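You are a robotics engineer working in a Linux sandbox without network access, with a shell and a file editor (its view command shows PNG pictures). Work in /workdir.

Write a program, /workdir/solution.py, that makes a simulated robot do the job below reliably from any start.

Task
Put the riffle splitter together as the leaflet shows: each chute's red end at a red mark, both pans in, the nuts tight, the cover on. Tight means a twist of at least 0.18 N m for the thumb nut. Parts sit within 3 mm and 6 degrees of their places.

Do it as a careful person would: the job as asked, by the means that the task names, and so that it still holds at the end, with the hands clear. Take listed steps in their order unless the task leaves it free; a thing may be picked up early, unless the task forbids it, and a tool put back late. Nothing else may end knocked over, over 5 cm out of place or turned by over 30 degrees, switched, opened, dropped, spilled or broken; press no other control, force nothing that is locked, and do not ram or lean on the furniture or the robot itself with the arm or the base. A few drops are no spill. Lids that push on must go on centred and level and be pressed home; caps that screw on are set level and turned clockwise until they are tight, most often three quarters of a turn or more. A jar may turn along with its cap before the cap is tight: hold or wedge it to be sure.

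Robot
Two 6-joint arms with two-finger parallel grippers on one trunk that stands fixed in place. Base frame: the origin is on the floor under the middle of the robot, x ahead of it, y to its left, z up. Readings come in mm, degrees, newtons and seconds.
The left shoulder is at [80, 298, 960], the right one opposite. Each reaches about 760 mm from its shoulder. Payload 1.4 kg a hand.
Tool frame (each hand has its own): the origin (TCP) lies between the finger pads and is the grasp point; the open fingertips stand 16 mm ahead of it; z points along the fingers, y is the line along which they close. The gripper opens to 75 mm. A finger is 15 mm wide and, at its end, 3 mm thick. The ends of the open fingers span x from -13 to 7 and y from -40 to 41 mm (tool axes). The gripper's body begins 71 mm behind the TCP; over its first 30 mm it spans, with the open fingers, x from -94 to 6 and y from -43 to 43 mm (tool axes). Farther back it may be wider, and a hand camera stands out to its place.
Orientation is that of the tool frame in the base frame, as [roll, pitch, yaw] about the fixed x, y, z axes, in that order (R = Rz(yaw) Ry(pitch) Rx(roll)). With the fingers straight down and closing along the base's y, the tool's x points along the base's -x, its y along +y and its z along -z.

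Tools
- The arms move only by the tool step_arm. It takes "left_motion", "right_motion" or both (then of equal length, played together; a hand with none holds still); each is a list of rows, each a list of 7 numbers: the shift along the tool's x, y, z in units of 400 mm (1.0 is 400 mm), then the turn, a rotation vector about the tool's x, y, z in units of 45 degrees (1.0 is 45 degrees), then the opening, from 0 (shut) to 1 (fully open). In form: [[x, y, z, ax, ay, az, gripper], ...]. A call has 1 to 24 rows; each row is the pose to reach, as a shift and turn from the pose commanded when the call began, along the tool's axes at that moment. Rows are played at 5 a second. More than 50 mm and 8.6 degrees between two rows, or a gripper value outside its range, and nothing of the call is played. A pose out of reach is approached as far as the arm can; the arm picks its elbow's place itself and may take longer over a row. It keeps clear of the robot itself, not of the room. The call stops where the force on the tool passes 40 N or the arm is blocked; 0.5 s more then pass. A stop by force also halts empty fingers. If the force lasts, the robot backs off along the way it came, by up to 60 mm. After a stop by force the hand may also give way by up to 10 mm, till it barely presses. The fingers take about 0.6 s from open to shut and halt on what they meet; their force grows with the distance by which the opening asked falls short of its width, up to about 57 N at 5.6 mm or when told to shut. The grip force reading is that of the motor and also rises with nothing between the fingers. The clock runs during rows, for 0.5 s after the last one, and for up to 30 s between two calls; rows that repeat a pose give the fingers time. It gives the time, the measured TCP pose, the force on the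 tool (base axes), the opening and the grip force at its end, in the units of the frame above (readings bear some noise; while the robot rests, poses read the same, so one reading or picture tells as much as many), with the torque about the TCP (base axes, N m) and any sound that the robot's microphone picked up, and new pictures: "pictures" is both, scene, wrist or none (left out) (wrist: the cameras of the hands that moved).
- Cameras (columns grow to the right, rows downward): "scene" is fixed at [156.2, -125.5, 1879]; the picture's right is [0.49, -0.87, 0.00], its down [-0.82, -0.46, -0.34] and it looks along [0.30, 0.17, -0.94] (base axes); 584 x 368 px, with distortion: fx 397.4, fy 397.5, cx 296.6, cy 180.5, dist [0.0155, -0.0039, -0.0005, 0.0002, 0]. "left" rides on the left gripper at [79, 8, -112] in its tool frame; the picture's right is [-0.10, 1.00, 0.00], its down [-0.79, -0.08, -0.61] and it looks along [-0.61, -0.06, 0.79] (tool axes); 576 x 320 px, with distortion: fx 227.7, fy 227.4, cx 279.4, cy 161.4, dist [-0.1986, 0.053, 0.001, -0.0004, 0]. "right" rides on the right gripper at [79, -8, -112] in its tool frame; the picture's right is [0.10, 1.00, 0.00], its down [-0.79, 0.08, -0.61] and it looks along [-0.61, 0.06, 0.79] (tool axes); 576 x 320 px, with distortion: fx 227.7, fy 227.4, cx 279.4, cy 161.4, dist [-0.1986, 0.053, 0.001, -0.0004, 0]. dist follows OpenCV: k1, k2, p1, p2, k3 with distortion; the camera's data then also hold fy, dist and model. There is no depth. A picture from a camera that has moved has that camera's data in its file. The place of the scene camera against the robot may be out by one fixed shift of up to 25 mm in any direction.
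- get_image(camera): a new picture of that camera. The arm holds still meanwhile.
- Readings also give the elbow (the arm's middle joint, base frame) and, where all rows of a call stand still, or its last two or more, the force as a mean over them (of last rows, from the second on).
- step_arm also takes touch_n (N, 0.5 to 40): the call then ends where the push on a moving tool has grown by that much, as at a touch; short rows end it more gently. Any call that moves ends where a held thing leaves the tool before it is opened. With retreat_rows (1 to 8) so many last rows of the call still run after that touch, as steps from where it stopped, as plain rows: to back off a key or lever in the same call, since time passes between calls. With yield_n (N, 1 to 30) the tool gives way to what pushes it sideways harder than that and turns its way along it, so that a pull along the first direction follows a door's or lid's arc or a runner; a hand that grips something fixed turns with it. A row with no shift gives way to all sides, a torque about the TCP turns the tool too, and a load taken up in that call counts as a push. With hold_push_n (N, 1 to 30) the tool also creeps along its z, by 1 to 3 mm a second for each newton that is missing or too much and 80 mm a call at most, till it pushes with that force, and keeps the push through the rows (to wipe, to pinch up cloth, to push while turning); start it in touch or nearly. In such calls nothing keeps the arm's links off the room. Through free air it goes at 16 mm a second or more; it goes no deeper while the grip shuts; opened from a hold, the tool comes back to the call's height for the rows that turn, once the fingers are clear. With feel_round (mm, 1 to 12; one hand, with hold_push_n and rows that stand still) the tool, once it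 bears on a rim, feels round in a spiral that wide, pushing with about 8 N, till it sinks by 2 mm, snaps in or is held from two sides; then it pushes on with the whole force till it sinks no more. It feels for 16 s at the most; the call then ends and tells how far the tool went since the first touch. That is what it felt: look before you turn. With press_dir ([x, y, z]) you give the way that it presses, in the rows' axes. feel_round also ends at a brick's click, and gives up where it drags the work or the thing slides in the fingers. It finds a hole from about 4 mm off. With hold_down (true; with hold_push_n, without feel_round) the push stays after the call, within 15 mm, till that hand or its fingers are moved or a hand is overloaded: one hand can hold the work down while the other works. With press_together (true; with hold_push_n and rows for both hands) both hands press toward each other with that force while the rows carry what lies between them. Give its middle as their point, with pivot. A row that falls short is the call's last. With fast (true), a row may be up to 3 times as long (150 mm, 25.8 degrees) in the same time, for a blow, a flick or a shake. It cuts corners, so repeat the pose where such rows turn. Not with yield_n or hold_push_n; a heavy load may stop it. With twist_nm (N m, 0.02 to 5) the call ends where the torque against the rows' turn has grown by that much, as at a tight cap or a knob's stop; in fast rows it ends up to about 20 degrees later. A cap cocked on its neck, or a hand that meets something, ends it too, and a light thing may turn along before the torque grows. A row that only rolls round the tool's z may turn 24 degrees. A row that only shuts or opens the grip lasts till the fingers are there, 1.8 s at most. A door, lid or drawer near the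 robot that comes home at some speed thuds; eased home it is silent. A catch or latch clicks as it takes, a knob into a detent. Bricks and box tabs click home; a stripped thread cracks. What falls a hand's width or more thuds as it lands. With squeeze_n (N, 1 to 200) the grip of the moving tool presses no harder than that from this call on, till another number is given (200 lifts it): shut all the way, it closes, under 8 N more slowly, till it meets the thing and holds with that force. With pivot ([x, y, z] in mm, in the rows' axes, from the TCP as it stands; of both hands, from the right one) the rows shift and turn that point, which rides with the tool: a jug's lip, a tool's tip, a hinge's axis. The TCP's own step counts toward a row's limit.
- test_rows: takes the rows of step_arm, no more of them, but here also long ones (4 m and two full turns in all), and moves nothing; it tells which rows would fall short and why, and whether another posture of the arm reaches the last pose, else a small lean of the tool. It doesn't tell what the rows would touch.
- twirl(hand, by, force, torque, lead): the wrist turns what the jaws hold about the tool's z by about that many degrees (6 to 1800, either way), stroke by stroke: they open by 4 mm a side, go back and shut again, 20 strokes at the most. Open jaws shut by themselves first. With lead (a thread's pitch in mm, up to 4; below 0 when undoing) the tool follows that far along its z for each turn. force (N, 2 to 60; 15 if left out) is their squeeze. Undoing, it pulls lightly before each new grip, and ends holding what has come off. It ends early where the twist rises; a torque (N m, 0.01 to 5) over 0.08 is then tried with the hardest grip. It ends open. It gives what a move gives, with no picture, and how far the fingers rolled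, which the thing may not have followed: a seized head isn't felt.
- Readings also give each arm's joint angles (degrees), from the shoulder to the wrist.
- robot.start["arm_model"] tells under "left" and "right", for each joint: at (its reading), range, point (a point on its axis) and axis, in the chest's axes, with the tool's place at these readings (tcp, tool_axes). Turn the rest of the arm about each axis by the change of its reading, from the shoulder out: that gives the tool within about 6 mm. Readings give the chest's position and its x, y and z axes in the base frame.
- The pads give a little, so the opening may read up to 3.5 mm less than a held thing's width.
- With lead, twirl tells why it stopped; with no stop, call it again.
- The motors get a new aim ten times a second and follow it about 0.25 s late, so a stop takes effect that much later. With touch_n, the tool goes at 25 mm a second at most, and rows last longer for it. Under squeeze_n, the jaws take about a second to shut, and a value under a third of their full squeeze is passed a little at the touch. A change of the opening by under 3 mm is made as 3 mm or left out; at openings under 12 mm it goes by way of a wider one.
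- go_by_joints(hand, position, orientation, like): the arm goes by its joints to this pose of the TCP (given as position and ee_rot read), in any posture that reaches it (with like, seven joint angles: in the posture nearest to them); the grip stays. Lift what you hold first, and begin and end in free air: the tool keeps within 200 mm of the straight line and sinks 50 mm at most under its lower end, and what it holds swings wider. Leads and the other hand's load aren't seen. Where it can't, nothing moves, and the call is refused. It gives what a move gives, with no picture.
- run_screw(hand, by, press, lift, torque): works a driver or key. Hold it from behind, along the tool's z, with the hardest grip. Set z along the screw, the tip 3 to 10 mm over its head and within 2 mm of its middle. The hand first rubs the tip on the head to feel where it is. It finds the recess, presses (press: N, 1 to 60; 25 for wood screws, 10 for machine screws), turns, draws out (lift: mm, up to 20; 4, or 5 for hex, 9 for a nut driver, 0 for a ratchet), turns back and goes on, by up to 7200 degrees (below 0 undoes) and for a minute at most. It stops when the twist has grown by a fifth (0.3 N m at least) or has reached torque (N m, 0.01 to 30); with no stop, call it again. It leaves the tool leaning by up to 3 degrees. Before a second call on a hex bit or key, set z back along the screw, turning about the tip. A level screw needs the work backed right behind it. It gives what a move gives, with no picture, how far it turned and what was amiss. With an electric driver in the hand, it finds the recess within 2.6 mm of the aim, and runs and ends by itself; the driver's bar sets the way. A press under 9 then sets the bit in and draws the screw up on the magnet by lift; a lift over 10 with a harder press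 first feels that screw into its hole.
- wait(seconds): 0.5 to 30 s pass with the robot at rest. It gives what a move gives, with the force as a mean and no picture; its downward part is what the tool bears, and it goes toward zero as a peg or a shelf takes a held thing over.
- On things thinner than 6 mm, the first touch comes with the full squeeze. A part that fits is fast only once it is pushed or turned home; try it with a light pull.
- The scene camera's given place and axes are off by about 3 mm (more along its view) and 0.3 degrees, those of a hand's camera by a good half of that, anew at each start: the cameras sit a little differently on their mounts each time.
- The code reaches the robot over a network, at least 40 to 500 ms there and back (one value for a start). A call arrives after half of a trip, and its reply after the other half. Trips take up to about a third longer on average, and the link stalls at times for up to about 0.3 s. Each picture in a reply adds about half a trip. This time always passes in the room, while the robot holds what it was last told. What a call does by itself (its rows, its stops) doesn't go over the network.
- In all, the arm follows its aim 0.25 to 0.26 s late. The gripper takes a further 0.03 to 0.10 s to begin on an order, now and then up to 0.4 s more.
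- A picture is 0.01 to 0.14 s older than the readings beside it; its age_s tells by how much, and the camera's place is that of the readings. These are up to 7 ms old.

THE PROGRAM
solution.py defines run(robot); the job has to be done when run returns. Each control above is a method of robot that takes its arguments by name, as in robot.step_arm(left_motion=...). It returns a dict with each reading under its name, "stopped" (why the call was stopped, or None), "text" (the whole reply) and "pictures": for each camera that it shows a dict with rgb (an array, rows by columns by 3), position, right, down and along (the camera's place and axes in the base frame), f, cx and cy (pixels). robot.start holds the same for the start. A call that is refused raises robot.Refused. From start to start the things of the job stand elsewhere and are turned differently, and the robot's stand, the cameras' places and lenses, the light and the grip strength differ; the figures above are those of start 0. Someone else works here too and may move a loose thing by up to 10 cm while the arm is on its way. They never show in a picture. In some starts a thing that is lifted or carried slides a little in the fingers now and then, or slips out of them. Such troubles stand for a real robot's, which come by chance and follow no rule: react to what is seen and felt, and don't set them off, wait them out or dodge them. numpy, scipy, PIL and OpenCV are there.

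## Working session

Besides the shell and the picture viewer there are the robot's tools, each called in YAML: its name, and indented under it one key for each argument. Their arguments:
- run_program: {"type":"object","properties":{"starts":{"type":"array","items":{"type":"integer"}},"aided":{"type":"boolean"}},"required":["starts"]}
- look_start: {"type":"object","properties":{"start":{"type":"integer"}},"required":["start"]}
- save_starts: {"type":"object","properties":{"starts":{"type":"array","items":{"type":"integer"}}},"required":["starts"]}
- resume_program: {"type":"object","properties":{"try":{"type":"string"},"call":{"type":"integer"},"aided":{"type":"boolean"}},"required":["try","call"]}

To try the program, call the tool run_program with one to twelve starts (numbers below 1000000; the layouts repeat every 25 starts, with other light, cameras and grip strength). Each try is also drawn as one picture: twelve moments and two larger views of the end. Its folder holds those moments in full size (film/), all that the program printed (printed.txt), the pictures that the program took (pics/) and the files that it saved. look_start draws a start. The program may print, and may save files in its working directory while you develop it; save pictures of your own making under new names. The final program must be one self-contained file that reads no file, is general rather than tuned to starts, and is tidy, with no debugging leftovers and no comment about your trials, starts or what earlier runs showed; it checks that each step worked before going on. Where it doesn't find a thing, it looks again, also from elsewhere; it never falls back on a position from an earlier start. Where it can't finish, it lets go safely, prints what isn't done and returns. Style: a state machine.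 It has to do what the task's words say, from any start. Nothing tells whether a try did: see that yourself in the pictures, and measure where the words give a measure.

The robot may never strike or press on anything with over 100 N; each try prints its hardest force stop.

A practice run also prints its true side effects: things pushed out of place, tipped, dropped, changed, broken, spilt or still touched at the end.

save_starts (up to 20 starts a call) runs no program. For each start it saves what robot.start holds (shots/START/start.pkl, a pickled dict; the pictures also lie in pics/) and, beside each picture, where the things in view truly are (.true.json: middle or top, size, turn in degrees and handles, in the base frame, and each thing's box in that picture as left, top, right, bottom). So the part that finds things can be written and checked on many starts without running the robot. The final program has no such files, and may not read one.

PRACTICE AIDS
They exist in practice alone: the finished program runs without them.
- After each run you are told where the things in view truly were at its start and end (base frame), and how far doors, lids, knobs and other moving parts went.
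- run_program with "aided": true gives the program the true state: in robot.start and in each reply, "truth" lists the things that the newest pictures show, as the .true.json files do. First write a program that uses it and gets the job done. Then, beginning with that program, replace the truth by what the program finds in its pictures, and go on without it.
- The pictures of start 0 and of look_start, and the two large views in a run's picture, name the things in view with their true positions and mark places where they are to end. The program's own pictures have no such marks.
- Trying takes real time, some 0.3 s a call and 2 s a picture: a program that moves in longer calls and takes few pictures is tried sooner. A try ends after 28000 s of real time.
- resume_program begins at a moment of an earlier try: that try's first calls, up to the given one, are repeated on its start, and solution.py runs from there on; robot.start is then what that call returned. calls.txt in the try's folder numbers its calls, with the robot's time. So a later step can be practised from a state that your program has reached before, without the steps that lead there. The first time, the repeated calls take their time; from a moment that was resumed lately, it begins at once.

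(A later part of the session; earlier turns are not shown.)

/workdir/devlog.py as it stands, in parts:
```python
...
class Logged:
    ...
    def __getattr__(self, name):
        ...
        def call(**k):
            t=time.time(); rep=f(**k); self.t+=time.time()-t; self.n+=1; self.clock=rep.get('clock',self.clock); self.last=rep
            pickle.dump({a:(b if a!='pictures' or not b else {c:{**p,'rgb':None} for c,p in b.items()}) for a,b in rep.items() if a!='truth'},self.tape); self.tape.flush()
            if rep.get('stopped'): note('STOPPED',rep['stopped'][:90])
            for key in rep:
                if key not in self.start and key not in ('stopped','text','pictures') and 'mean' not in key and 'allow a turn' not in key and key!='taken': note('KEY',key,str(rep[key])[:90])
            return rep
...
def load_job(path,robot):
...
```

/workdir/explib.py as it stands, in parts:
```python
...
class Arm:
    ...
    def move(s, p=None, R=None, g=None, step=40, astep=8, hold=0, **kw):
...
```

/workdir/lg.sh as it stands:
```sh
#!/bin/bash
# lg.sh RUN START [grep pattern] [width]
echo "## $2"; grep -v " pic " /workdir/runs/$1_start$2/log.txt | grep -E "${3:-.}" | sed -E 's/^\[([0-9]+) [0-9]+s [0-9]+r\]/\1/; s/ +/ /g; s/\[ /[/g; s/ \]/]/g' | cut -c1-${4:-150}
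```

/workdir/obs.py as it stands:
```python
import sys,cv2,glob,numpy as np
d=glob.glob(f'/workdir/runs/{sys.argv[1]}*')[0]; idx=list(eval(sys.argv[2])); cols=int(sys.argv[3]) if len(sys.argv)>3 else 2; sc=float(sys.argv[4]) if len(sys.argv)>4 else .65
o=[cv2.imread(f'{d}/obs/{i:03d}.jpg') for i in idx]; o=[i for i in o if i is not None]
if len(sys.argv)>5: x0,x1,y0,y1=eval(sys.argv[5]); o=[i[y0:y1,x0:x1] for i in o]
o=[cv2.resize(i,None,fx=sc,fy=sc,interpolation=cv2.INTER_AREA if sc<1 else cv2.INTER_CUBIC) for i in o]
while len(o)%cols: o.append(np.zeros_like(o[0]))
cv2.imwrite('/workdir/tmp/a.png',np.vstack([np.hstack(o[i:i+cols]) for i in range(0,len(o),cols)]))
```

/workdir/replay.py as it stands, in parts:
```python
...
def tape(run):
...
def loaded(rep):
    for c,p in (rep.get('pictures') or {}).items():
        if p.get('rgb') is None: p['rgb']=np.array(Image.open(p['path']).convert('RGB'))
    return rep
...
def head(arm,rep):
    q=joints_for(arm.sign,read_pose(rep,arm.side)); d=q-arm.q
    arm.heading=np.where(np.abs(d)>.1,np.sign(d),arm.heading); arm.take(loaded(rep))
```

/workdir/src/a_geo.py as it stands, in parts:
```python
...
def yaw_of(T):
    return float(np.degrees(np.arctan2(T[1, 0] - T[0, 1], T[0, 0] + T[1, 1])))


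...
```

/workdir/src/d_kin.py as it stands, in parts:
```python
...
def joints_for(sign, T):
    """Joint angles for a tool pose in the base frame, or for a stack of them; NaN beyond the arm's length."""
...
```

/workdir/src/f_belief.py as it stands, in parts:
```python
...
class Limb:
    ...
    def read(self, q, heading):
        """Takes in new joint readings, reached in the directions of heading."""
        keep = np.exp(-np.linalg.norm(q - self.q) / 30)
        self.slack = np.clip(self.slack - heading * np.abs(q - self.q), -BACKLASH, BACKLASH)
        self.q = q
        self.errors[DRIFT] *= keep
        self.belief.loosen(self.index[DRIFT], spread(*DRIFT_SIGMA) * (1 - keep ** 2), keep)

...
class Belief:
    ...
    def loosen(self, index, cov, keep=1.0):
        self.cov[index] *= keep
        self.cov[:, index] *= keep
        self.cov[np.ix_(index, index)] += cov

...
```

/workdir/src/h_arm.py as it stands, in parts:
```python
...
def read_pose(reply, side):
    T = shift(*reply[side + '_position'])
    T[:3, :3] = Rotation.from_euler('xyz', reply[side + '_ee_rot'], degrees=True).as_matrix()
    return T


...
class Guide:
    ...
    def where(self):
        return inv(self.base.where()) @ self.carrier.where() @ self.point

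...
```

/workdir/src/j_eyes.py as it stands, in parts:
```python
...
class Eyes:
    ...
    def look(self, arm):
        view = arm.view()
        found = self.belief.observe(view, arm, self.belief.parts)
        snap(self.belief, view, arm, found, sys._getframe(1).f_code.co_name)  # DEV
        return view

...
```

run_program:
  starts: [0,3,6,12,19]

```text
start 0: the program ran to its end; ended at 2111 s after 830 calls; force stops 0; side effects: xr nut1 is still touched; picture: runs/018_start0/film.png
truly, at the start (base frame, mm): splitter frame middle [513.0, 34.0, 805.0], turned -92.0 degrees; chute middle [364.0, 160.0, 765.0], turned 175.0 degrees; chute middle [380.0, 222.0, 765.0], turned 85.0 degrees; chute middle [379.0, 289.0, 765.0], turned 72.0 degrees; chute middle [384.0, 345.0, 765.0], turned -109.0 degrees; chute middle [411.0, 417.0, 765.0], turned 94.0 degrees; chute middle [481.0, 234.0, 765.0], turned -176.0 degrees; chute middle [478.0, 283.0, 765.0], turned 90.0 degrees; chute middle [454.0, 326.0, 765.0], turned -119.0 degrees; chute middle [475.0, 378.0, 765.0], turned -83.0 degrees; chute middle [457.0, 470.0, 765.0], turned 115.0 degrees; catch pan middle [551.0, 309.0, 761.0], turned -91.0 degrees; catch pan middle [698.0, 376.0, 761.0], turned -119.0 degrees; hopper middle [422.0, -292.0, 763.0], turned 91.0 degrees; dust cover middle [564.0, -236.0, 756.0], turned -91.0 degrees; thumb nut middle [672.0, -215.0, 748.0], turned 116.0 degrees
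truly, at the end (base frame, mm): splitter frame middle [513.0, 34.0, 805.0], turned -92.0 degrees; chute middle [513.0, 44.0, 827.0], turned -92.0 degrees; chute middle [511.0, -11.0, 827.0], turned 88.0 degrees; chute middle [509.0, -47.0, 827.0], turned 88.0 degrees; chute middle [516.0, 115.0, 827.0], turned -92.0 degrees; chute middle [516.0, 97.0, 827.0], turned 88.0 degrees; chute middle [511.0, 7.0, 827.0], turned -92.0 degrees; chute middle [512.0, 26.0, 827.0], turned 87.0 degrees; chute middle [514.0, 79.0, 827.0], turned -93.0 degrees; chute middle [509.0, -29.0, 827.0], turned -92.0 degrees; chute middle [514.0, 61.0, 827.0], turned 88.0 degrees; catch pan middle [574.0, 30.0, 769.0], turned -93.0 degrees; catch pan middle [451.0, 37.0, 769.0], turned -93.0 degrees; hopper middle [513.0, 35.0, 876.0], turned 88.0 degrees; dust cover middle [564.0, -236.0, 756.0], turned -91.0 degrees; thumb nut middle [518.0, 162.0, 865.0], turned 55.0 degrees
truly, parts that move: brown sample box lid flap turns from 90 (shut) to 0 (open) degrees: 0 at the start, 0 to 0 on the way, 0 at the end
Not done: the cover is not in place; the right nut is not tight. Last trouble: the fingers missed the nut.

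start 3: the program ran to its end; ended at 1908 s after 710 calls; force stops 0; side effects: none; picture: runs/018_start3/film.png
truly, at the start (base frame, mm): splitter frame middle [503.0, -72.0, 805.0], turned -97.0 degrees; chute middle [376.0, 135.0, 765.0], turned -79.0 degrees; chute middle [370.0, 173.0, 765.0], turned 95.0 degrees; chute middle [399.0, 224.0, 765.0], turned 104.0 degrees; chute middle [381.0, 265.0, 765.0], turned -82.0 degrees; chute middle [404.0, 368.0, 765.0], turned 112.0 degrees; chute middle [457.0, 116.0, 765.0], turned 109.0 degrees; chute middle [477.0, 163.0, 765.0], turned 108.0 degrees; chute middle [479.0, 215.0, 765.0], turned -88.0 degrees; chute middle [453.0, 310.0, 765.0], turned 65.0 degrees; chute middle [496.0, 410.0, 765.0], turned -3.0 degrees; catch pan middle [572.0, 243.0, 761.0], turned -87.0 degrees; catch pan middle [696.0, 269.0, 761.0], turned -101.0 degrees; hopper middle [428.0, -439.0, 763.0], turned -88.0 degrees; dust cover middle [543.0, -370.0, 756.0], turned -90.0 degrees; thumb nut middle [624.0, -267.0, 748.0], turned 179.0 degrees
truly, at the end (base frame, mm): splitter frame middle [503.0, -72.0, 805.0], turned -97.0 degrees; chute middle [513.0, 8.0, 827.0], turned -97.0 degrees; chute middle [502.0, -82.0, 827.0], turned 83.0 degrees; chute middle [500.0, -99.0, 827.0], turned -97.0 degrees; chute middle [508.0, -27.0, 827.0], turned -97.0 degrees; chute middle [507.0, -46.0, 827.0], turned 83.0 degrees; chute middle [495.0, -135.0, 827.0], turned -97.0 degrees; chute middle [497.0, -117.0, 827.0], turned 83.0 degrees; chute middle [505.0, -64.0, 827.0], turned -97.0 degrees; chute middle [511.0, -10.0, 827.0], turned 82.0 degrees; chute middle [493.0, -152.0, 827.0], turned 83.0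 degrees; catch pan middle [565.0, -79.0, 769.0], turned -96.0 degrees; catch pan middle [443.0, -64.0, 769.0], turned -97.0 degrees; hopper middle [502.0, -71.0, 876.0], turned -97.0 degrees; dust cover middle [502.0, -71.0, 908.0], turned -98.0 degrees; thumb nut middle [519.0, 55.0, 865.0], turned 133.0 degrees
The splitter is assembled.

start 6: the program ran to its end; ended at 164 s after 47 calls; force stops 0; side effects: xr pan0 is still touched; picture: runs/018_start6/film.png
truly, at the start (base frame, mm): splitter frame middle [502.0, -76.0, 805.0], turned 92.0 degrees; chute middle [430.0, 138.0, 765.0], turned -85.0 degrees; chute middle [378.0, 170.0, 765.0], turned 88.0 degrees; chute middle [393.0, 213.0, 765.0], turned 65.0 degrees; chute middle [410.0, 268.0, 765.0], turned -65.0 degrees; chute middle [445.0, 386.0, 765.0], turned 109.0 degrees; chute middle [532.0, 108.0, 765.0], turned -88.0 degrees; chute middle [482.0, 195.0, 765.0], turned -79.0 degrees; chute middle [478.0, 231.0, 765.0], turned -90.0 degrees; chute middle [484.0, 298.0, 765.0], turned 101.0 degrees; chute middle [514.0, 382.0, 765.0], turned -72.0 degrees; catch pan middle [564.0, 229.0, 761.0], turned -88.0 degrees; catch pan middle [691.0, 249.0, 761.0], turned -53.0 degrees; hopper middle [408.0, -401.0, 763.0], turned -93.0 degrees; dust cover middle [543.0, -403.0, 756.0], turned -97.0 degrees; thumb nut middle [682.0, -316.0, 748.0], turned -93.0 degrees
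truly, at the end (base frame, mm): splitter frame middle [502.0, -76.0, 805.0], turned 92.0 degrees; chute middle [430.0, 138.0, 765.0], turned -85.0 degrees; chute middle [378.0, 170.0, 765.0], turned 88.0 degrees; chute middle [393.0, 213.0, 765.0], turned 65.0 degrees; chute middle [410.0, 268.0, 765.0], turned -65.0 degrees; chute middle [445.0, 386.0, 765.0], turned 109.0 degrees; chute middle [532.0, 108.0, 765.0], turned -88.0 degrees; chute middle [482.0, 195.0, 765.0], turned -79.0 degrees; chute middle [478.0, 231.0, 765.0], turned -90.0 degrees; chute middle [484.0, 298.0, 765.0], turned 101.0 degrees; chute middle [514.0, 382.0, 765.0], turned -72.0 degrees; catch pan middle [260.0, 330.0, 988.0], turned -90.0 degrees; catch pan middle [691.0, 249.0, 761.0], turned -53.0 degrees; hopper middle [408.0, -401.0, 763.0], turned -93.0 degrees; dust cover middle [543.0, -403.0, 756.0], turned -97.0 degrees; thumb nut middle [682.0, -316.0, 748.0], turned -93.0 degrees
Not done: the far pan is not in place; the near pan is not in place; the chute 2 is not in place; the chute 4 is not in place; the chute 6 is not in place; the chute 8 is not in place; the chute 10 is not in place; the chute 1 is not in place; the chute 3 is not in place; the chute 5 is not in place; the chute 7 is not in place; the chute 9 is not in place; the hopper is not in place; the left nut is not in place; the right nut is not in place; the cover is not in place. Last trouble: no way to fill the seat of the far pan.

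start 12: the program ran to its end; ended at 2229 s after 772 calls; force stops 0; side effects: none; picture: runs/018_start12/film.png
truly, at the start (base frame, mm): splitter frame middle [499.0, -46.0, 805.0], turned -81.0 degrees; chute middle [400.0, 133.0, 765.0], turned -92.0 degrees; chute middle [403.0, 212.0, 765.0], turned 105.0 degrees; chute middle [338.0, 178.0, 765.0], turned -175.0 degrees; chute middle [376.0, 284.0, 765.0], turned -80.0 degrees; chute middle [394.0, 346.0, 765.0], turned 75.0 degrees; chute middle [482.0, 142.0, 765.0], turned -96.0 degrees; chute middle [496.0, 184.0, 765.0], turned 96.0 degrees; chute middle [494.0, 218.0, 765.0], turned -92.0 degrees; chute middle [498.0, 303.0, 765.0], turned -155.0 degrees; chute middle [460.0, 377.0, 765.0], turned -43.0 degrees; catch pan middle [578.0, 255.0, 761.0], turned -85.0 degrees; catch pan middle [715.0, 249.0, 761.0], turned -73.0 degrees; hopper middle [401.0, -436.0, 763.0], turned -92.0 degrees; dust cover middle [544.0, -501.0, 756.0], turned 86.0 degrees; thumb nut middle [554.0, -235.0, 748.0], turned 88.0 degrees
truly, at the end (base frame, mm): splitter frame middle [499.0, -47.0, 805.0], turned -82.0 degrees; chute middle [492.0, -2.0, 827.0], turned -81.0 degrees; chute middle [501.0, -56.0, 827.0], turned 99.0 degrees; chute middle [499.0, -38.0, 827.0], turned -81.0 degrees; chute middle [487.0, 34.0, 827.0], turned -81.0 degrees; chute middle [491.0, 16.0, 827.0], turned 99.0 degrees; chute middle [511.0, -127.0, 827.0], turned 99.0 degrees; chute middle [495.0, -20.0, 827.0], turned 98.0 degrees; chute middle [507.0, -91.0, 827.0], turned 98.0 degrees; chute middle [508.0, -109.0, 827.0], turned -81.0 degrees; chute middle [504.0, -73.0, 827.0], turned -81.0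 degrees; catch pan middle [560.0, -39.0, 769.0], turned -82.0 degrees; catch pan middle [439.0, -56.0, 769.0], turned -81.0 degrees; hopper middle [500.0, -47.0, 876.0], turned -81.0 degrees; dust cover middle [501.0, -46.0, 908.0], turned 99.0 degrees; thumb nut middle [518.0, -173.0, 865.0], turned 17.0 degrees
The splitter is assembled.

start 19: the program ran to its end; ended at 2578 s after 1006 calls; force stops 0; side effects: none; picture: runs/018_start19/film.png
truly, at the start (base frame, mm): splitter frame middle [478.0, 26.0, 805.0], turned -89.0 degrees; chute middle [410.0, 210.0, 765.0], turned 54.0 degrees; chute middle [365.0, 282.0, 765.0], turned 96.0 degrees; chute middle [365.0, 316.0, 765.0], turned -93.0 degrees; chute middle [393.0, 394.0, 765.0], turned -109.0 degrees; chute middle [464.0, 446.0, 765.0], turned -32.0 degrees; chute middle [613.0, 164.0, 765.0], turned 166.0 degrees; chute middle [451.0, 262.0, 765.0], turned 76.0 degrees; chute middle [435.0, 320.0, 765.0], turned -111.0 degrees; chute middle [463.0, 378.0, 765.0], turned -95.0 degrees; chute middle [413.0, 452.0, 765.0], turned -161.0 degrees; catch pan middle [570.0, 333.0, 761.0], turned -85.0 degrees; catch pan middle [712.0, 357.0, 761.0], turned -75.0 degrees; hopper middle [411.0, -363.0, 763.0], turned 101.0 degrees; dust cover middle [560.0, -246.0, 756.0], turned -87.0 degrees; thumb nut middle [689.0, -222.0, 748.0], turned 4.0 degrees
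truly, at the end (base frame, mm): splitter frame middle [479.0, 26.0, 805.0], turned -89.0 degrees; chute middle [478.0, 53.0, 827.0], turned 90.0 degrees; chute middle [479.0, 17.0, 827.0], turned 91.0 degrees; chute middle [479.0, -18.0, 827.0], turned 91.0 degrees; chute middle [478.0, 107.0, 827.0], turned -89.0 degrees; chute middle [478.0, -1.0, 827.0], turned -89.0 degrees; chute middle [481.0, -55.0, 828.0], turned -89.0 degrees; chute middle [478.0, 89.0, 827.0], turned 90.0 degrees; chute middle [479.0, -37.0, 827.0], turned -89.0 degrees; chute middle [479.0, 35.0, 827.0], turned -89.0 degrees; chute middle [478.0, 71.0, 827.0], turned -89.0 degrees; catch pan middle [540.0, 26.0, 769.0], turned -90.0 degrees; catch pan middle [418.0, 24.0, 769.0], turned -89.0 degrees; hopper middle [478.0, 25.0, 876.0], turned 90.0 degrees; dust cover middle [479.0, 26.0, 909.0], turned -90.0 degrees; thumb nut middle [480.0, -102.0, 866.0], turned -100.0 degrees
truly, parts that move: brown sample box lid flap turns from 90 (shut) to 0 (open) degrees: 0 at the start, 0 to 0 on the way, 0 at the end
The splitter is assembled.
```

```bash
cd /workdir; for s in 0 3 6 12 19; do ./lg.sh 018 $s "TROUBLE|STOPPED|KEY|CRASH|GONE|missing|dump" 130; done | uniq | head -90; ./lg.sh 018 6 "." 130 | tail -32
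```

```text
## 0
14 GONE
42 TROUBLE the pan does not go into its bay
147 GONE
264 GONE
264 TROUBLE the hopper is not where it was
373 TROUBLE the nut does not go onto its stud
379 KEY heard thud
380 TROUBLE the left nut is not in its seat
387 TROUBLE the fingers missed the nut
395 TROUBLE the fingers missed the nut
401 TROUBLE the fingers missed the nut
407 TROUBLE the fingers missed the nut
414 TROUBLE the fingers missed the nut
421 TROUBLE the fingers missed the nut
429 TROUBLE the fingers missed the nut
437 TROUBLE the fingers missed the nut
445 TROUBLE the fingers missed the nut
451 TROUBLE the fingers missed the nut
457 TROUBLE the fingers missed the nut
463 TROUBLE the fingers missed the nut
470 TROUBLE the fingers missed the nut
476 TROUBLE the fingers missed the nut
482 TROUBLE the fingers missed the nut
685 STOPPED stopped in row 5 (left hand): the held thing left the tool; the commanded pose is now the 
685 KEY stopped in row 5 (left hand) the held thing left the tool; the commanded pose is now the measured one
685 TROUBLE the left arm stopped: stopped in row 5 (left hand): the held thing left the tool; the commanded pose is now the measur
686 missing []
691 TROUBLE the fingers missed the nut
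693 GONE
693 TROUBLE the nut is not where it was
708 missing []
777 TROUBLE the fingers missed the nut
786 TROUBLE the fingers missed the nut
792 TROUBLE the fingers missed the nut
799 TROUBLE the fingers missed the nut
808 TROUBLE the fingers missed the nut
816 TROUBLE the fingers missed the nut
822 TROUBLE the fingers missed the nut
828 TROUBLE the fingers missed the nut
## 3
75 TROUBLE the pan has been moved
97 TROUBLE the near pan is not in its seat
98 GONE
139 GONE
212 GONE
691 TROUBLE the cover is not in its seat
## 6
45 TROUBLE the pan does not go into its bay
46 missing []
## 12
18 missing []
19 GONE
19 TROUBLE the pan is not where it was
61 TROUBLE the near pan is not in its seat
163 GONE
206 TROUBLE the chute does not go into its slot
311 TROUBLE the chute has been moved
405 TROUBLE the hopper is not in its seat
## 19
17 GONE
17 TROUBLE the pan is not where it was
62 TROUBLE the near pan is not in its seat
64 GONE
287 STOPPED stopped in row 7 (left hand): the arm was blocked; the commanded pose is now the measured 
287 KEY stops so far 1
287 KEY stopped in row 7 (left hand) the arm was blocked; the commanded pose is now the measured one
287 TROUBLE the left arm stopped: stopped in row 7 (left hand): the arm was blocked; the commanded pose is now the measured one
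288 KEY stops so far 1
289 KEY stops so far 1
290 KEY stops so far 1
291 KEY stops so far 1
292 KEY stops so far 1
293 KEY stops so far 1
294 KEY stops so far 1
295 KEY stops so far 1
296 KEY stops so far 1
297 KEY stops so far 1
298 KEY stops so far 1
299 KEY stops so far 1
300 KEY stops so far 1
301 STOPPED stopped in row 22 (left hand): the arm was blocked; the commanded pose is now the measured
301 KEY stops so far 2
301 KEY stopped in row 22 (left hand) the arm was blocked; the commanded pose is now the measured one
301 TROUBLE the left arm stopped: stopped in row 22 (left hand): the arm was blocked; the commanded pose is now the measured one
302 KEY stops so far 2
303 KEY stops so far 2
304 KEY stops so far 2
305 KEY stops so far 2
306 KEY stops so far 2
17 found chute [532. 116. -0.] 1 0
17 found chute [481. 204. -0.] 11 0
17 found chute [407. 277. -0.] 26 0
17 == CHOOSE
17 MOVE pan [562. 239. -0.] left to far pan cost 4.0 lean 30 along 78.0
17 == TAKE
24 take [-4.3 -0.6 0.3 0. -0.7 -0.3] width 2.8 140 0.11
25 held [2.8 -0.2 3. -0.4 0.9 -0.4] 125 0.08
25 == FIT
26 held [3.6 0.5 4.5 0.6 2.1 -1.1] 55 0.25
27 held [1.8 0.8 4.9 0.7 3.5 -2.2] 45 0.42
30 held [1.2 -0.7 9.3 -2. 2.5 -3.3] 41 0.46
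30 front [-0.9 1. -14.7 2.9 1.7 1.1]
31 held [0.8 -0.6 9.3 -1.9 2.9 -3.5] 38 0.45
36 held [1. -1. 11.2 -2.9 1.4 -3.9] 40 0.52
36 front [-3. 3.8 -16.6 1.9 5.4 0.3]
37 held [1.5 -0.6 9.8 -2. 1.3 -3.7] 29 0.48
42 held [2. -0.2 8.4 -1.1 1.5 -3.2] 29 0.48
42 front [-10.3 2.1 -12.8 0.4 0.2 -0.5]
43 held [2.2 0.4 6.5 0.2 1.8 -3.] 29 0.48
45 held [1.7 -0.6 9.4 -1.7 1.9 -3.3] 37 0.57
45 front [-1.4 3.3 -15.5 2.9 -0.5 0.7]
45 TROUBLE the pan does not go into its bay
45 == RECOVER
46 == CHOOSE
46 == SEARCH
46 missing []
46 == CHOOSE
46 == SEARCH
46 missing []
46 == CHOOSE
46 == FINISH
```

```bash
cd /workdir && ./lg.sh 018 3 "MOVE|seat|take|push|front|rest|ear|far in|stud|cover|strokes|down" 120 | head -100
```

```text
## 3
11 try cover 0.42 [559. -368.] 27 0.93 [1.]
11 found cover [558. -367. -0.] 1 0
17 MOVE pan [583. 248. -0.] left to near pan cost 0.8 lean 38 along 0.0
22 take [2.4 0.7 -0.3 0.1 -0. -0.3] width 2.5 125 0.46
27 front [0.5 4.4 -1.7 0.6 -0.1 -0.2]
31 rest [-0.5 -1.1 -2.7 -0.2 1.4 -0.1]
33 seat near pan [-0.9 1.4 0.5 0.1 0.5 0.3] 120 0.72
33 MOVE pan [454. -60. 8.] right to [612. -526.] cost 8.1 lean 30 along 0.0
39 take [1.7 -1.3 2.4 -0.1 -0. -0.1] width 2.5 127 0.68
45 down [-1.8 0.1 1. 0.6 -0.2 0.8]
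47 MOVE pan [613. -526. -0.] right to far pan cost 3.5 lean 22 along 78.0
53 take [0.9 -2.1 0.3 -0.4 -1.5 -0.2] width 2.5 158 0.55
59 front [-1.5 1.2 -0.5 0.4 1.7 -0.2]
60 rest [0.1 -2.7 0.5 0.5 1.4 -0.2]
62 seat far pan [0.7 -74.9 8.1 -4.2 -0.6 0.1] 77 0.4
62 push right 0.07 [61.2 -87. 33.]
66 pushed 40 46.0 [0.8 -45.6 4.8 -4.2 0.4 0.9] 66 0.65
67 pushed 10 14.9 [-0.7 -14.7 4. -3.4 -0.1 -0.] 40 0.68
68 pushed 0 2.4 [-1. -5.1 3.9 -2.4 -0.3 -0.8] 36 0.67
69 pushed -1.5 2.2 [-1.2 -2.8 3.9 -3.1 -0.2 -0.4] 35 0.49
70 pushed -3 -0.8 [0. 0.8 0.1 -0.4 0. 0.1] 24 0.92
71 pushed -5 -0.9 [-0.5 1.6 -0.1 -0.4 -0.2 0.1] 21 1.0
73 seat far pan [0. 0.2 -0.1 -0.6 0.3 0.1] 17 0.47
73 MOVE pan [705. 274. -0.] left to near pan cost 1.0 lean 52 along 0.0
76 MOVE pan [706. 274. -0.] left to near pan cost 1.8 lean 45 along 0.0
84 take [9.7 -1.8 -1. 0.8 2.6 -0.8] width 2.7 67 0.76
90 front [0.3 -0.7 -4.2 -0.1 -1.8 0.1]
95 rest [-5.5 3.4 -6.9 0.7 0.4 -0.2]
97 seat near pan [4.3 -1.8 0. 0. -2.5 -0.4] 122 0.48
97 TROUBLE the near pan is not in its seat
97 MOVE pan [458. -64. 7.] left to near pan cost 2.1 lean 38 along 0.0
102 take [0.7 0.3 -0.5 0.3 -2.2 0.1] width 2.7 130 0.48
110 front [1.9 -0. -0.4 0.5 0.3 1.]
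113 rest [0.6 0.2 -1. -1.2 -3.1 0.2]
115 seat near pan [-0.3 0.2 0.5 0.1 0.5 0.3] 127 0.67
115 MOVE chute [387. 138. 0.] left to chute 1 cost 0.7 lean 30 along 0.0
119 take [0.9 0. 1. -0.3 -0.1 0.1] width 13.3 68 0.62
138 seat chute 1 [0. 0.2 0.3 0.3 0.2 -0.1] 30 0.67
138 MOVE chute [391. 269. 0.] left to chute 3 cost 0.7 lean 30 along 0.0
144 take [0.4 -0.6 -0.2 -0. -0.3 0.4] width 13.3 73 0.67
153 seat chute 3 [0. 0.1 -0. -0.3 0.2 0.1] 28 0.68
153 MOVE chute [468. 120. -0.] left to [387. 34.] cost 0.9 lean 10 along 0.0
158 take [1. 0.7 -0.7 -0.3 1.1 -0.] width 13.3 71 0.61
164 down [1.7 0. 1.2 -0.3 -0.3 -0.]
166 MOVE chute [388. 34. -0.] right to chute 9 cost 0.0 lean 10 along 0.0
173 take [-0.6 -0.2 1. 0.1 -0.5 -0.1] width 13.2 71 0.72
183 seat chute 9 [0. 0. 0.1 -0.2 -0.1 0.3] 26 0.58
183 MOVE chute [489. 219. -0.] left to chute 5 cost 0.9 lean 38 along 0.0
189 take [-0.1 -0.1 -0.6 0.3 0.5 -0.2] width 13.3 57 0.88
198 seat chute 5 [0.1 -0.1 0.6 0.2 0.2 0.] 32 0.72
198 MOVE chute [409. 227. 0.] left to [387. 104.] cost 1.2 lean 10 along 0.0
202 take [1.2 1. 1.2 -0.2 -0. -0.1] width 13.2 70 0.66
207 down [0.5 -1.1 1.1 -0.1 0.1 0.2]
209 MOVE chute [386. 105. -0.] right to chute 7 cost 0.3 lean 20 along 0.0
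216 take [-0.8 0.8 0.8 0.8 -1.9 -0.4] width 13.2 71 0.59
232 seat chute 7 [0.1 0. 0.5 -0.1 0.2 0.] 26 0.5
232 MOVE chute [462. 314. 0.] left to chute 2 cost 0.7 lean 30 along 0.0
238 take [1.3 -1. 0.4 0.5 -0.5 -0.4] width 13.3 73 0.6
249 seat chute 2 [0.1 -0.1 0.6 0.2 0. -0.2] 26 0.81
249 MOVE chute [412. 372. -0.] left to chute 4 cost 0.9 lean 30 along 0.0
253 take [2.4 0.6 1.9 -0.1 -0.6 0.3] width 13.0 68 0.63
264 seat chute 4 [0.1 -0. 0.9 0.1 -0. -0.1] 28 0.96
264 MOVE chute [380. 177. 0.] right to chute 6 cost 0.9 lean 38 along 0.0
271 take [1.8 -0.9 1.3 0.4 0.8 -0.6] width 13.2 71 0.75
280 seat chute 6 [0.1 -0.1 0.5 0.3 0.2 -0.] 32 0.97
280 MOVE chute [486. 166. 0.] left to chute 8 cost 1.2 lean 45 along 0.0
285 take [-0.1 0.5 2.1 0.4 -0.5 0.1] width 13.0 55 0.71
296 seat chute 8 [0. 0. 0.6 -0. -0. 0.1] 32 0.94
296 MOVE chute [503. 414. -0.] left to [387. 69.] cost 1.5 lean 10 along 0.0
301 take [-1.5 -1.3 -0.5 -0.2 -0.5 0.] width 13.3 70 0.5
307 down [-0.3 1.3 1.7 0.4 -0.4 0.3]
309 MOVE chute [385. 71. -0.] right to chute 10 cost 0.0 lean 10 along 0.0
316 take [-0.6 -0.3 0.8 0.2 -0.9 0.] width 13.3 71 0.68
327 seat chute 10 [0.2 0. 0.8 -0.3 0.1 -0.1] 28 0.93
327 MOVE hopper [443. -438. 0.] right to hopper cost 0.1 lean 10 along 0.0
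331 take [1.8 0.5 1.5 0.3 0.4 0.] width 1.8 182 0.78
337 near ear [0.3 -0.2 1.7 0.1 -0.6 -0.2]
338 far ear [4.7 3.4 18.1 4.3 -0.1 -1.1]
340 far ear [7.4 -1.1 -12.1 -3.6 -0.6 -1.6]
342 far ear [-3.9 1.3 -1.8 -1.5 1.1 0.6]
344 far ear [-3.5 0.6 0.4 -0.9 1.5 0.6]
346 far ear [-3.2 0.3 1.5 -0.6 1.6 0.6]
349 far in 0 [2.6 -0.1 -8.5 -1.2 0.9 -0.4]
352 far in 1 [-0.7 -2.7 -9.1 -0.5 -0.4 0.5]
356 far in 2 [-3.2 -2. -8.4 -0.6 -0.1 1.1]
357 far ear [-4.3 -2.1 6. 2.6 -0.3 1.4]
359 far ear [5. -1.6 5.9 1.2 0. -1.]
361 far ear [0.4 -0.5 -0.7 -0.4 -0.7 -0.]
363 far in 0 [-2.9 0.1 -8.4 -1.5 0.8 0.7]
367 far in 2 [-0.1 -2.8 -9.2 -0.7 -0.3 0.5]
371 far in 3.5 [4.4 -0.6 8.4 1.7 0.3 -0.9]
375 seat hopper [-1.4 1.1 -1.6 -0.2 -1.6 -0.2] 120 0.31
375 MOVE nut [637. -263. -0.] right to [387. -246.] cost 4.1 lean 28 along 0.0
381 take [0. 2.4 -1.3 -0.6 -0.2 0.2] width 24.8 34 0.53
386 down [1.6 0.6 -0.2 0.2 -0.3 0.4]
388 MOVE nut [387. -247. -0.] left to left nut cost 1.1 lean 41 along 0.0
395 take [-0.8 -0.3 -1.1 -0.2 -0.6 -0.1] width 24.8 34 0.91
401 on stud [-0.5 1.6 0.1 -0.4 -0.9 1.]
403 seat left nut [0.1 -0. 0. 0.2 0.2 -0.] 30 0.93
```

```bash
cd /workdir && sed -i "s/ and key!='taken'/ and key!='taken' and not key.startswith('stop')/" devlog.py && grep " pic " runs/018_start6/log.txt | sed -n '12,20p' | cut -c1-150; python obs.py 018_start6 "range(14,20)" 2 .6
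```

```text
[17 67s 81r] pic 12 look_at fr:57/0.88 ch:23/0.39 ch:16/0.44 ch:42/0.45 ch:41/0.49 ch:41/0.54 ch:39/0.41 pa:36/0.28 pa:68/0.46
[18 74s 91r] pic 13 confirm fr:4/1.00 ch:32/0.66 ch:25/0.64 ch:58/0.88 pa:58/0.40 pa:137/0.54 ch:13/0.92
[20 80s 97r] pic 14 take ch:20/0.55 ch:17/0.76 ch:57/0.91 pa:54/0.28 pa:140/0.11
[25 91s 110r] pic 15 look_at_load ch:45/0.62 ch:39/0.62 ch:67/0.81 pa:31/0.19 pa:125/0.08 ch:19/1.00
[26 96s 120r] pic 16 look_at_load fr:46/0.91 pa:93/0.52 pa:55/0.25 ch:49/0.80
[27 99s 124r] pic 17 look_at_load fr:45/0.91 pa:93/0.55 pa:45/0.42 ch:57/0.72 ch:5/1.00
[30 110s 139r] pic 18 look_at_load fr:46/0.80 pa:91/0.49 pa:41/0.46 ch:68/0.68 ch:21/0.90
[31 113s 144r] pic 19 look_at_load fr:46/0.91 ch:11/1.00 pa:90/0.54 pa:38/0.45 ch:67/0.67 ch:24/1.00
[36 123s 158r] pic 20 look_at_load fr:48/0.79 ch:4/1.00 pa:90/0.53 pa:40/0.53 ch:67/0.75 ch:21/0.95
```

View /workdir/tmp/a.png

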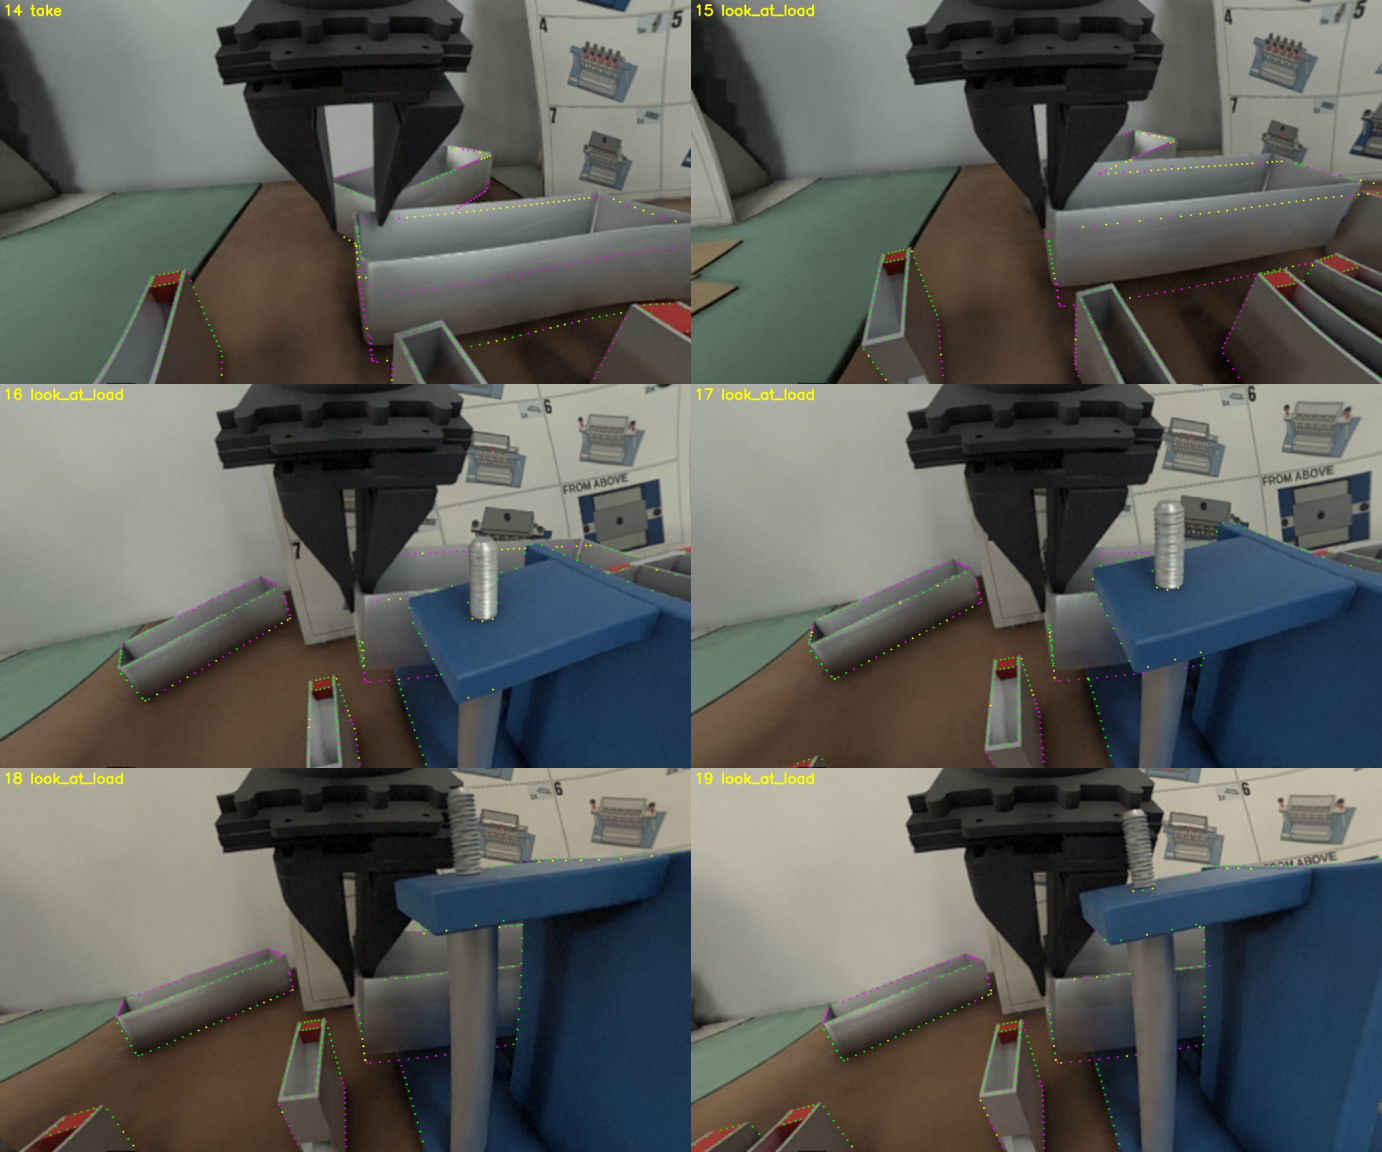

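```bash
cd /workdir && cat > multi.py <<'E'
import sys,cv2,glob,numpy as np
# multi.py "018_start6:12,13 018_start12:14" cols scale [crop]
o=[]
for spec in sys.argv[1].split():
    r,idx=spec.split(':')
    for i in eval('['+idx+']'):
        im=cv2.imread(f'/workdir/runs/{r}/obs/{i:03d}.jpg')
        if len(sys.argv)>4: x0,x1,y0,y1=eval(sys.argv[4]); im=im[y0:y1,x0:x1].copy(); cv2.putText(im,f'{i}',(5,25),0,.8,(0,255,255),2)
        sc=float(sys.argv[3]); o.append(cv2.resize(im,None,fx=sc,fy=sc,interpolation=cv2.INTER_AREA if sc<1 else cv2.INTER_CUBIC))
cols=int(sys.argv[2])
while len(o)%cols: o.append(np.zeros_like(o[0]))
cv2.imwrite('/workdir/tmp/a.png',np.vstack([np.hstack(o[i:i+cols]) for i in range(0,len(o),cols)]))
E
grep -B1 -A8 "confirm" runs/018_start12/log.txt | head -12 | cut -c1-150; grep -B1 -A6 "confirm" runs/018_start19/log.txt | head -10| cut -c1-150; grep -E "pan|pic" runs/018_start6/log.txt | sed -n '8,24p' | cut -c1-150
```

```text
[18 78s 99r] == TAKE
[19 83s 104r] pic 15 confirm ch:36/0.86 pa:172/0.01 ch:14/0.64 pa:68/0.49
[19 83s 105r] try pan 0.58 [600. 327.] 161 0.62 [1.]
[19 83s 105r] found pan [596. 327.   0.] 4 0
[19 83s 105r] doubt pan [582.18 249.14] 172 0.01 0.54
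[19 83s 105r] GONE
[19 83s 105r] TROUBLE the pan is not where it was
[19 83s 105r] == RECOVER
[19 83s 105r] == CHOOSE
[19 83s 106r] MOVE pan [596. 327.   0.] left to far pan cost 4.0 lean 30 along 78.0
[19 83s 106r] == TAKE
[20 88s 111r] pic 16 confirm pa:74/0.47 pa:174/0.66
[16 56s 73r] == TAKE
[17 62s 79r] pic 13 confirm fr:5/1.00 ch:23/0.74 ch:5/1.00 pa:154/0.14 pa:59/0.63 ch:21/0.71
[17 62s 79r] try pan 0.69 [570. 417.] 153 0.61 [0.99]
[17 62s 79r] found pan [568. 416.   0.] 4 0
[17 62s 79r] doubt pan [576.11 325.38] 154 0.14 0.67
[17 62s 79r] GONE
[17 62s 79r] TROUBLE the pan is not where it was
[17 62s 79r] == RECOVER
--
[17 62s 81r] == TAKE
[12 45s 54r] pic 8 look_at fr:24/0.96 co:51/0.94
[13 49s 59r] pic 9 look_at fr:65/0.97 ho:142/0.49 co:74/0.84 nu:16/1.00
[15 57s 67r] pic 10 look_at fr:236/0.91 ho:28/0.57 co:34/0.71 nu:11/0.73 nu:7/0.86
[15 57s 68r] try pan 0.43 [633. 433.] 94 0.04 [0.73]
[15 57s 68r] try pan 0.36 [633. 430.] 93 0.01 [0.66]
[15 57s 68r] try pan 0.32 [443. 236.] 83 0.23 [0.62]
[15 57s 68r] try pan 0.3 [439. 219.] 68 0.32 [0.67]
[16 63s 74r] pic 11 look_at fr:23/1.00
[16 63s 75r] try pan 0.57 [690. 259.] 111 0.45 [1.]
[16 63s 75r] try pan 0.43 [655. 438.] 69 0.03 [0.75]
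[16 63s 76r] try pan 0.38 [655. 438.] 69 0.0 [0.75]
[16 63s 76r] try pan 0.38 [563. 240.] 35 1.0 [1.]
[16 63s 76r] found pan [690. 262.   0.] 38 0
[16 63s 76r] found pan [562. 240.  -0.] 3 0
[17 67s 81r] pic 12 look_at fr:57/0.88 ch:23/0.39 ch:16/0.44 ch:42/0.45 ch:41/0.49 ch:41/0.54 ch:39/0.41 pa:36/0.28 pa:68/0.46
[17 67s 85r] MOVE pan [562. 239.  -0.] left to far pan cost 4.0 lean 30 along 78.0
[18 74s 91r] pic 13 confirm fr:4/1.00 ch:32/0.66 ch:25/0.64 ch:58/0.88 pa:58/0.40 pa:137/0.54 ch:13/0.92
```

```bash
cd /workdir && python multi.py "018_start6:12,13 018_start3:$(grep -B3 'has been moved' runs/018_start3/log.txt | grep -o 'pic [0-9]*' | tail -1 | cut -d' ' -f2) 018_start0:$(grep -B9 'hopper is not where' runs/018_start0/log.txt | grep -o 'pic [0-9]*' | tail -1 | cut -d' ' -f2)" 2 .6;  grep -B7 'hopper is not where' runs/018_start0/log.txt | cut -c1-150; grep -B5 'has been moved' runs/018_start3/log.txt | cut -c1-150
```

```text
[261 676s 922r] MOVE hopper [ 421. -297.    0.] right to hopper cost 0.4 lean 26 along 0.0
[261 676s 922r] == TAKE
[264 687s 936r] pic 102 confirm fr:63/0.90 ho:227/0.11 co:33/1.00 nu:6/1.00 nu:8/0.75 pa:21/0.38 pa:13/0.23
[264 687s 936r] try hopper 0.79 [ 373. -357.] 205 0.81 [0.85]
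[264 687s 936r] found hopper [ 371. -357.    0.] 3 0
[264 687s 936r] doubt hopper [ 418.15 -297.11] 227 0.11 0.72
[264 687s 936r] GONE
[264 687s 936r] TROUBLE the hopper is not where it was
[73 216s 290r]   seat far pan [ 0.   0.2 -0.1 -0.6  0.3  0.1] 17 0.47
[73 216s 290r] == CHOOSE
[73 216s 290r] MOVE pan [705. 274.  -0.] left to near pan cost 1.0 lean 52 along 0.0
[73 216s 290r] == TAKE
[75 226s 299r] pic 41 confirm pa:65/0.58
[75 226s 299r] TROUBLE the pan has been moved
```

View /workdir/tmp/a.png

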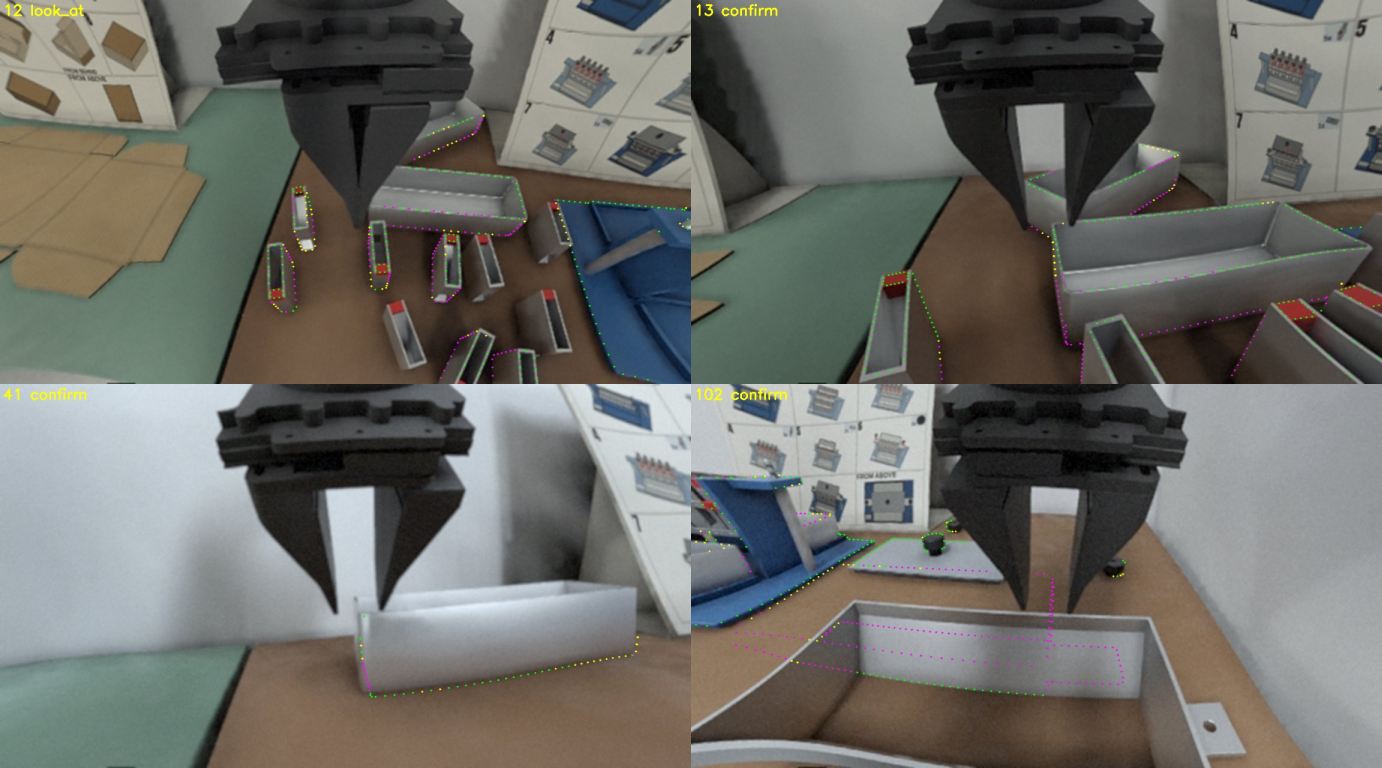

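```bash
cd /workdir && cat > rp.py <<'E'
# offline replay of a run from a saved state; replies come from the tape whatever is asked
import os
os.environ['DEVLOG']='/dev/stdout'; os.environ['DEVOBS']='/workdir/runs/tmp/obs'
exec(open('/workdir/replay.py').read()); exec(open('/workdir/devlog.py').read())
dump_job=lambda *a:None
class End(Exception): pass
class Taped:
    Refused=KeyError
    def __init__(s,T,n,last): s.T,s.n,s.last_n,s.clock=T,n,last,0; s.start=T[0]
    def nxt(s,**k):
        s.n+=1
        if s.n>s.last_n: raise End
        return loaded(s.T[s.n])
    step_arm=get_image=nxt
def resume(run,name,last):
    T=tape(run); f=glob.glob(f'/workdir/runs/{run}/states/{name}*')[0]
    R=ROB[0]=Taped(T,int(os.path.basename(f)[:4]),last); J=load_job(f,R)
    return J,R,T
def walk(J,T,n0,n1,each):
    """Feeds replies n0+1..n1 to the arms; each(n,arm) is called for those with a picture."""
    for n in range(n0+1,n1+1):
        for arm in J.arms:
            if arm.side+'_position' in T[n]:
                if np.abs(joints_for(arm.sign,read_pose(T[n],arm.side))-arm.q).max()>.01 or arm.side in (T[n].get('pictures') or {}) or abs(T[n][arm.side+'_width']-arm.width)>1:
                    head(arm,T[n])
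                    if arm.picture: each(n,arm)
E
cat > t33.py <<'E'
exec(open('/workdir/rp.py').read())
J,R,T=resume('018_start6','0017_TAKE',30); pan=J.move.part; arm=J.arms[0]
def each(n,arm):
    if n==18: J.belief.loosen(pan.index,RESTING*9)
    if n==20: J.belief.loosen(pan.index,RESTING*100)
    J.look(arm); print(n,pan.pose[:3,3],yaw_of(pan.pose),arm.where()[:3,3],arm.errors[DRIFT],T[n]['left_contact_force'])
walk(J,T,17,20,each)
for n in range(18,25): print(n,T[n]['left_position'],T[n]['left_contact_force'],T[n]['clock'])
E
python t33.py; python multi.py "tmp:1,2" 2 .7
```

```text
18 [561.99 239.19   0.02] 2.705772053039975 [565.27 329.46  67.06] [ 0.16 -0.01 -0.16 -0.01 -0.37  0.18] [0.1, 0.3, 1.8]
20 [565.96 248.93   0.23] -0.5485128421725219 [581.41 325.66  54.97] [ 0.19 -0.11 -0.21 -0.04 -0.37  0.18] [-0.6, -0.3, 5.5]
18 [572.0, 317.7, 811.1] [0.1, 0.3, 1.8] 74.1
19 [577.0, 313.4, 805.6] [-1.6, 0.1, 2.1] 76.9
20 [587.3, 314.4, 798.4] [-0.6, -0.3, 5.5] 80.2
21 [573.7, 314.2, 772.6] [-0.2, 0.4, 2.1] 83.7
22 [572.3, 314.4, 777.2] [7.7, 0.5, -2.7] 86.0
23 [572.6, 314.9, 780.3] [5.8, 0.6, -2.3] 87.9
24 [573.1, 315.1, 780.7] [5.5, 0.3, 0.0] 89.2
```

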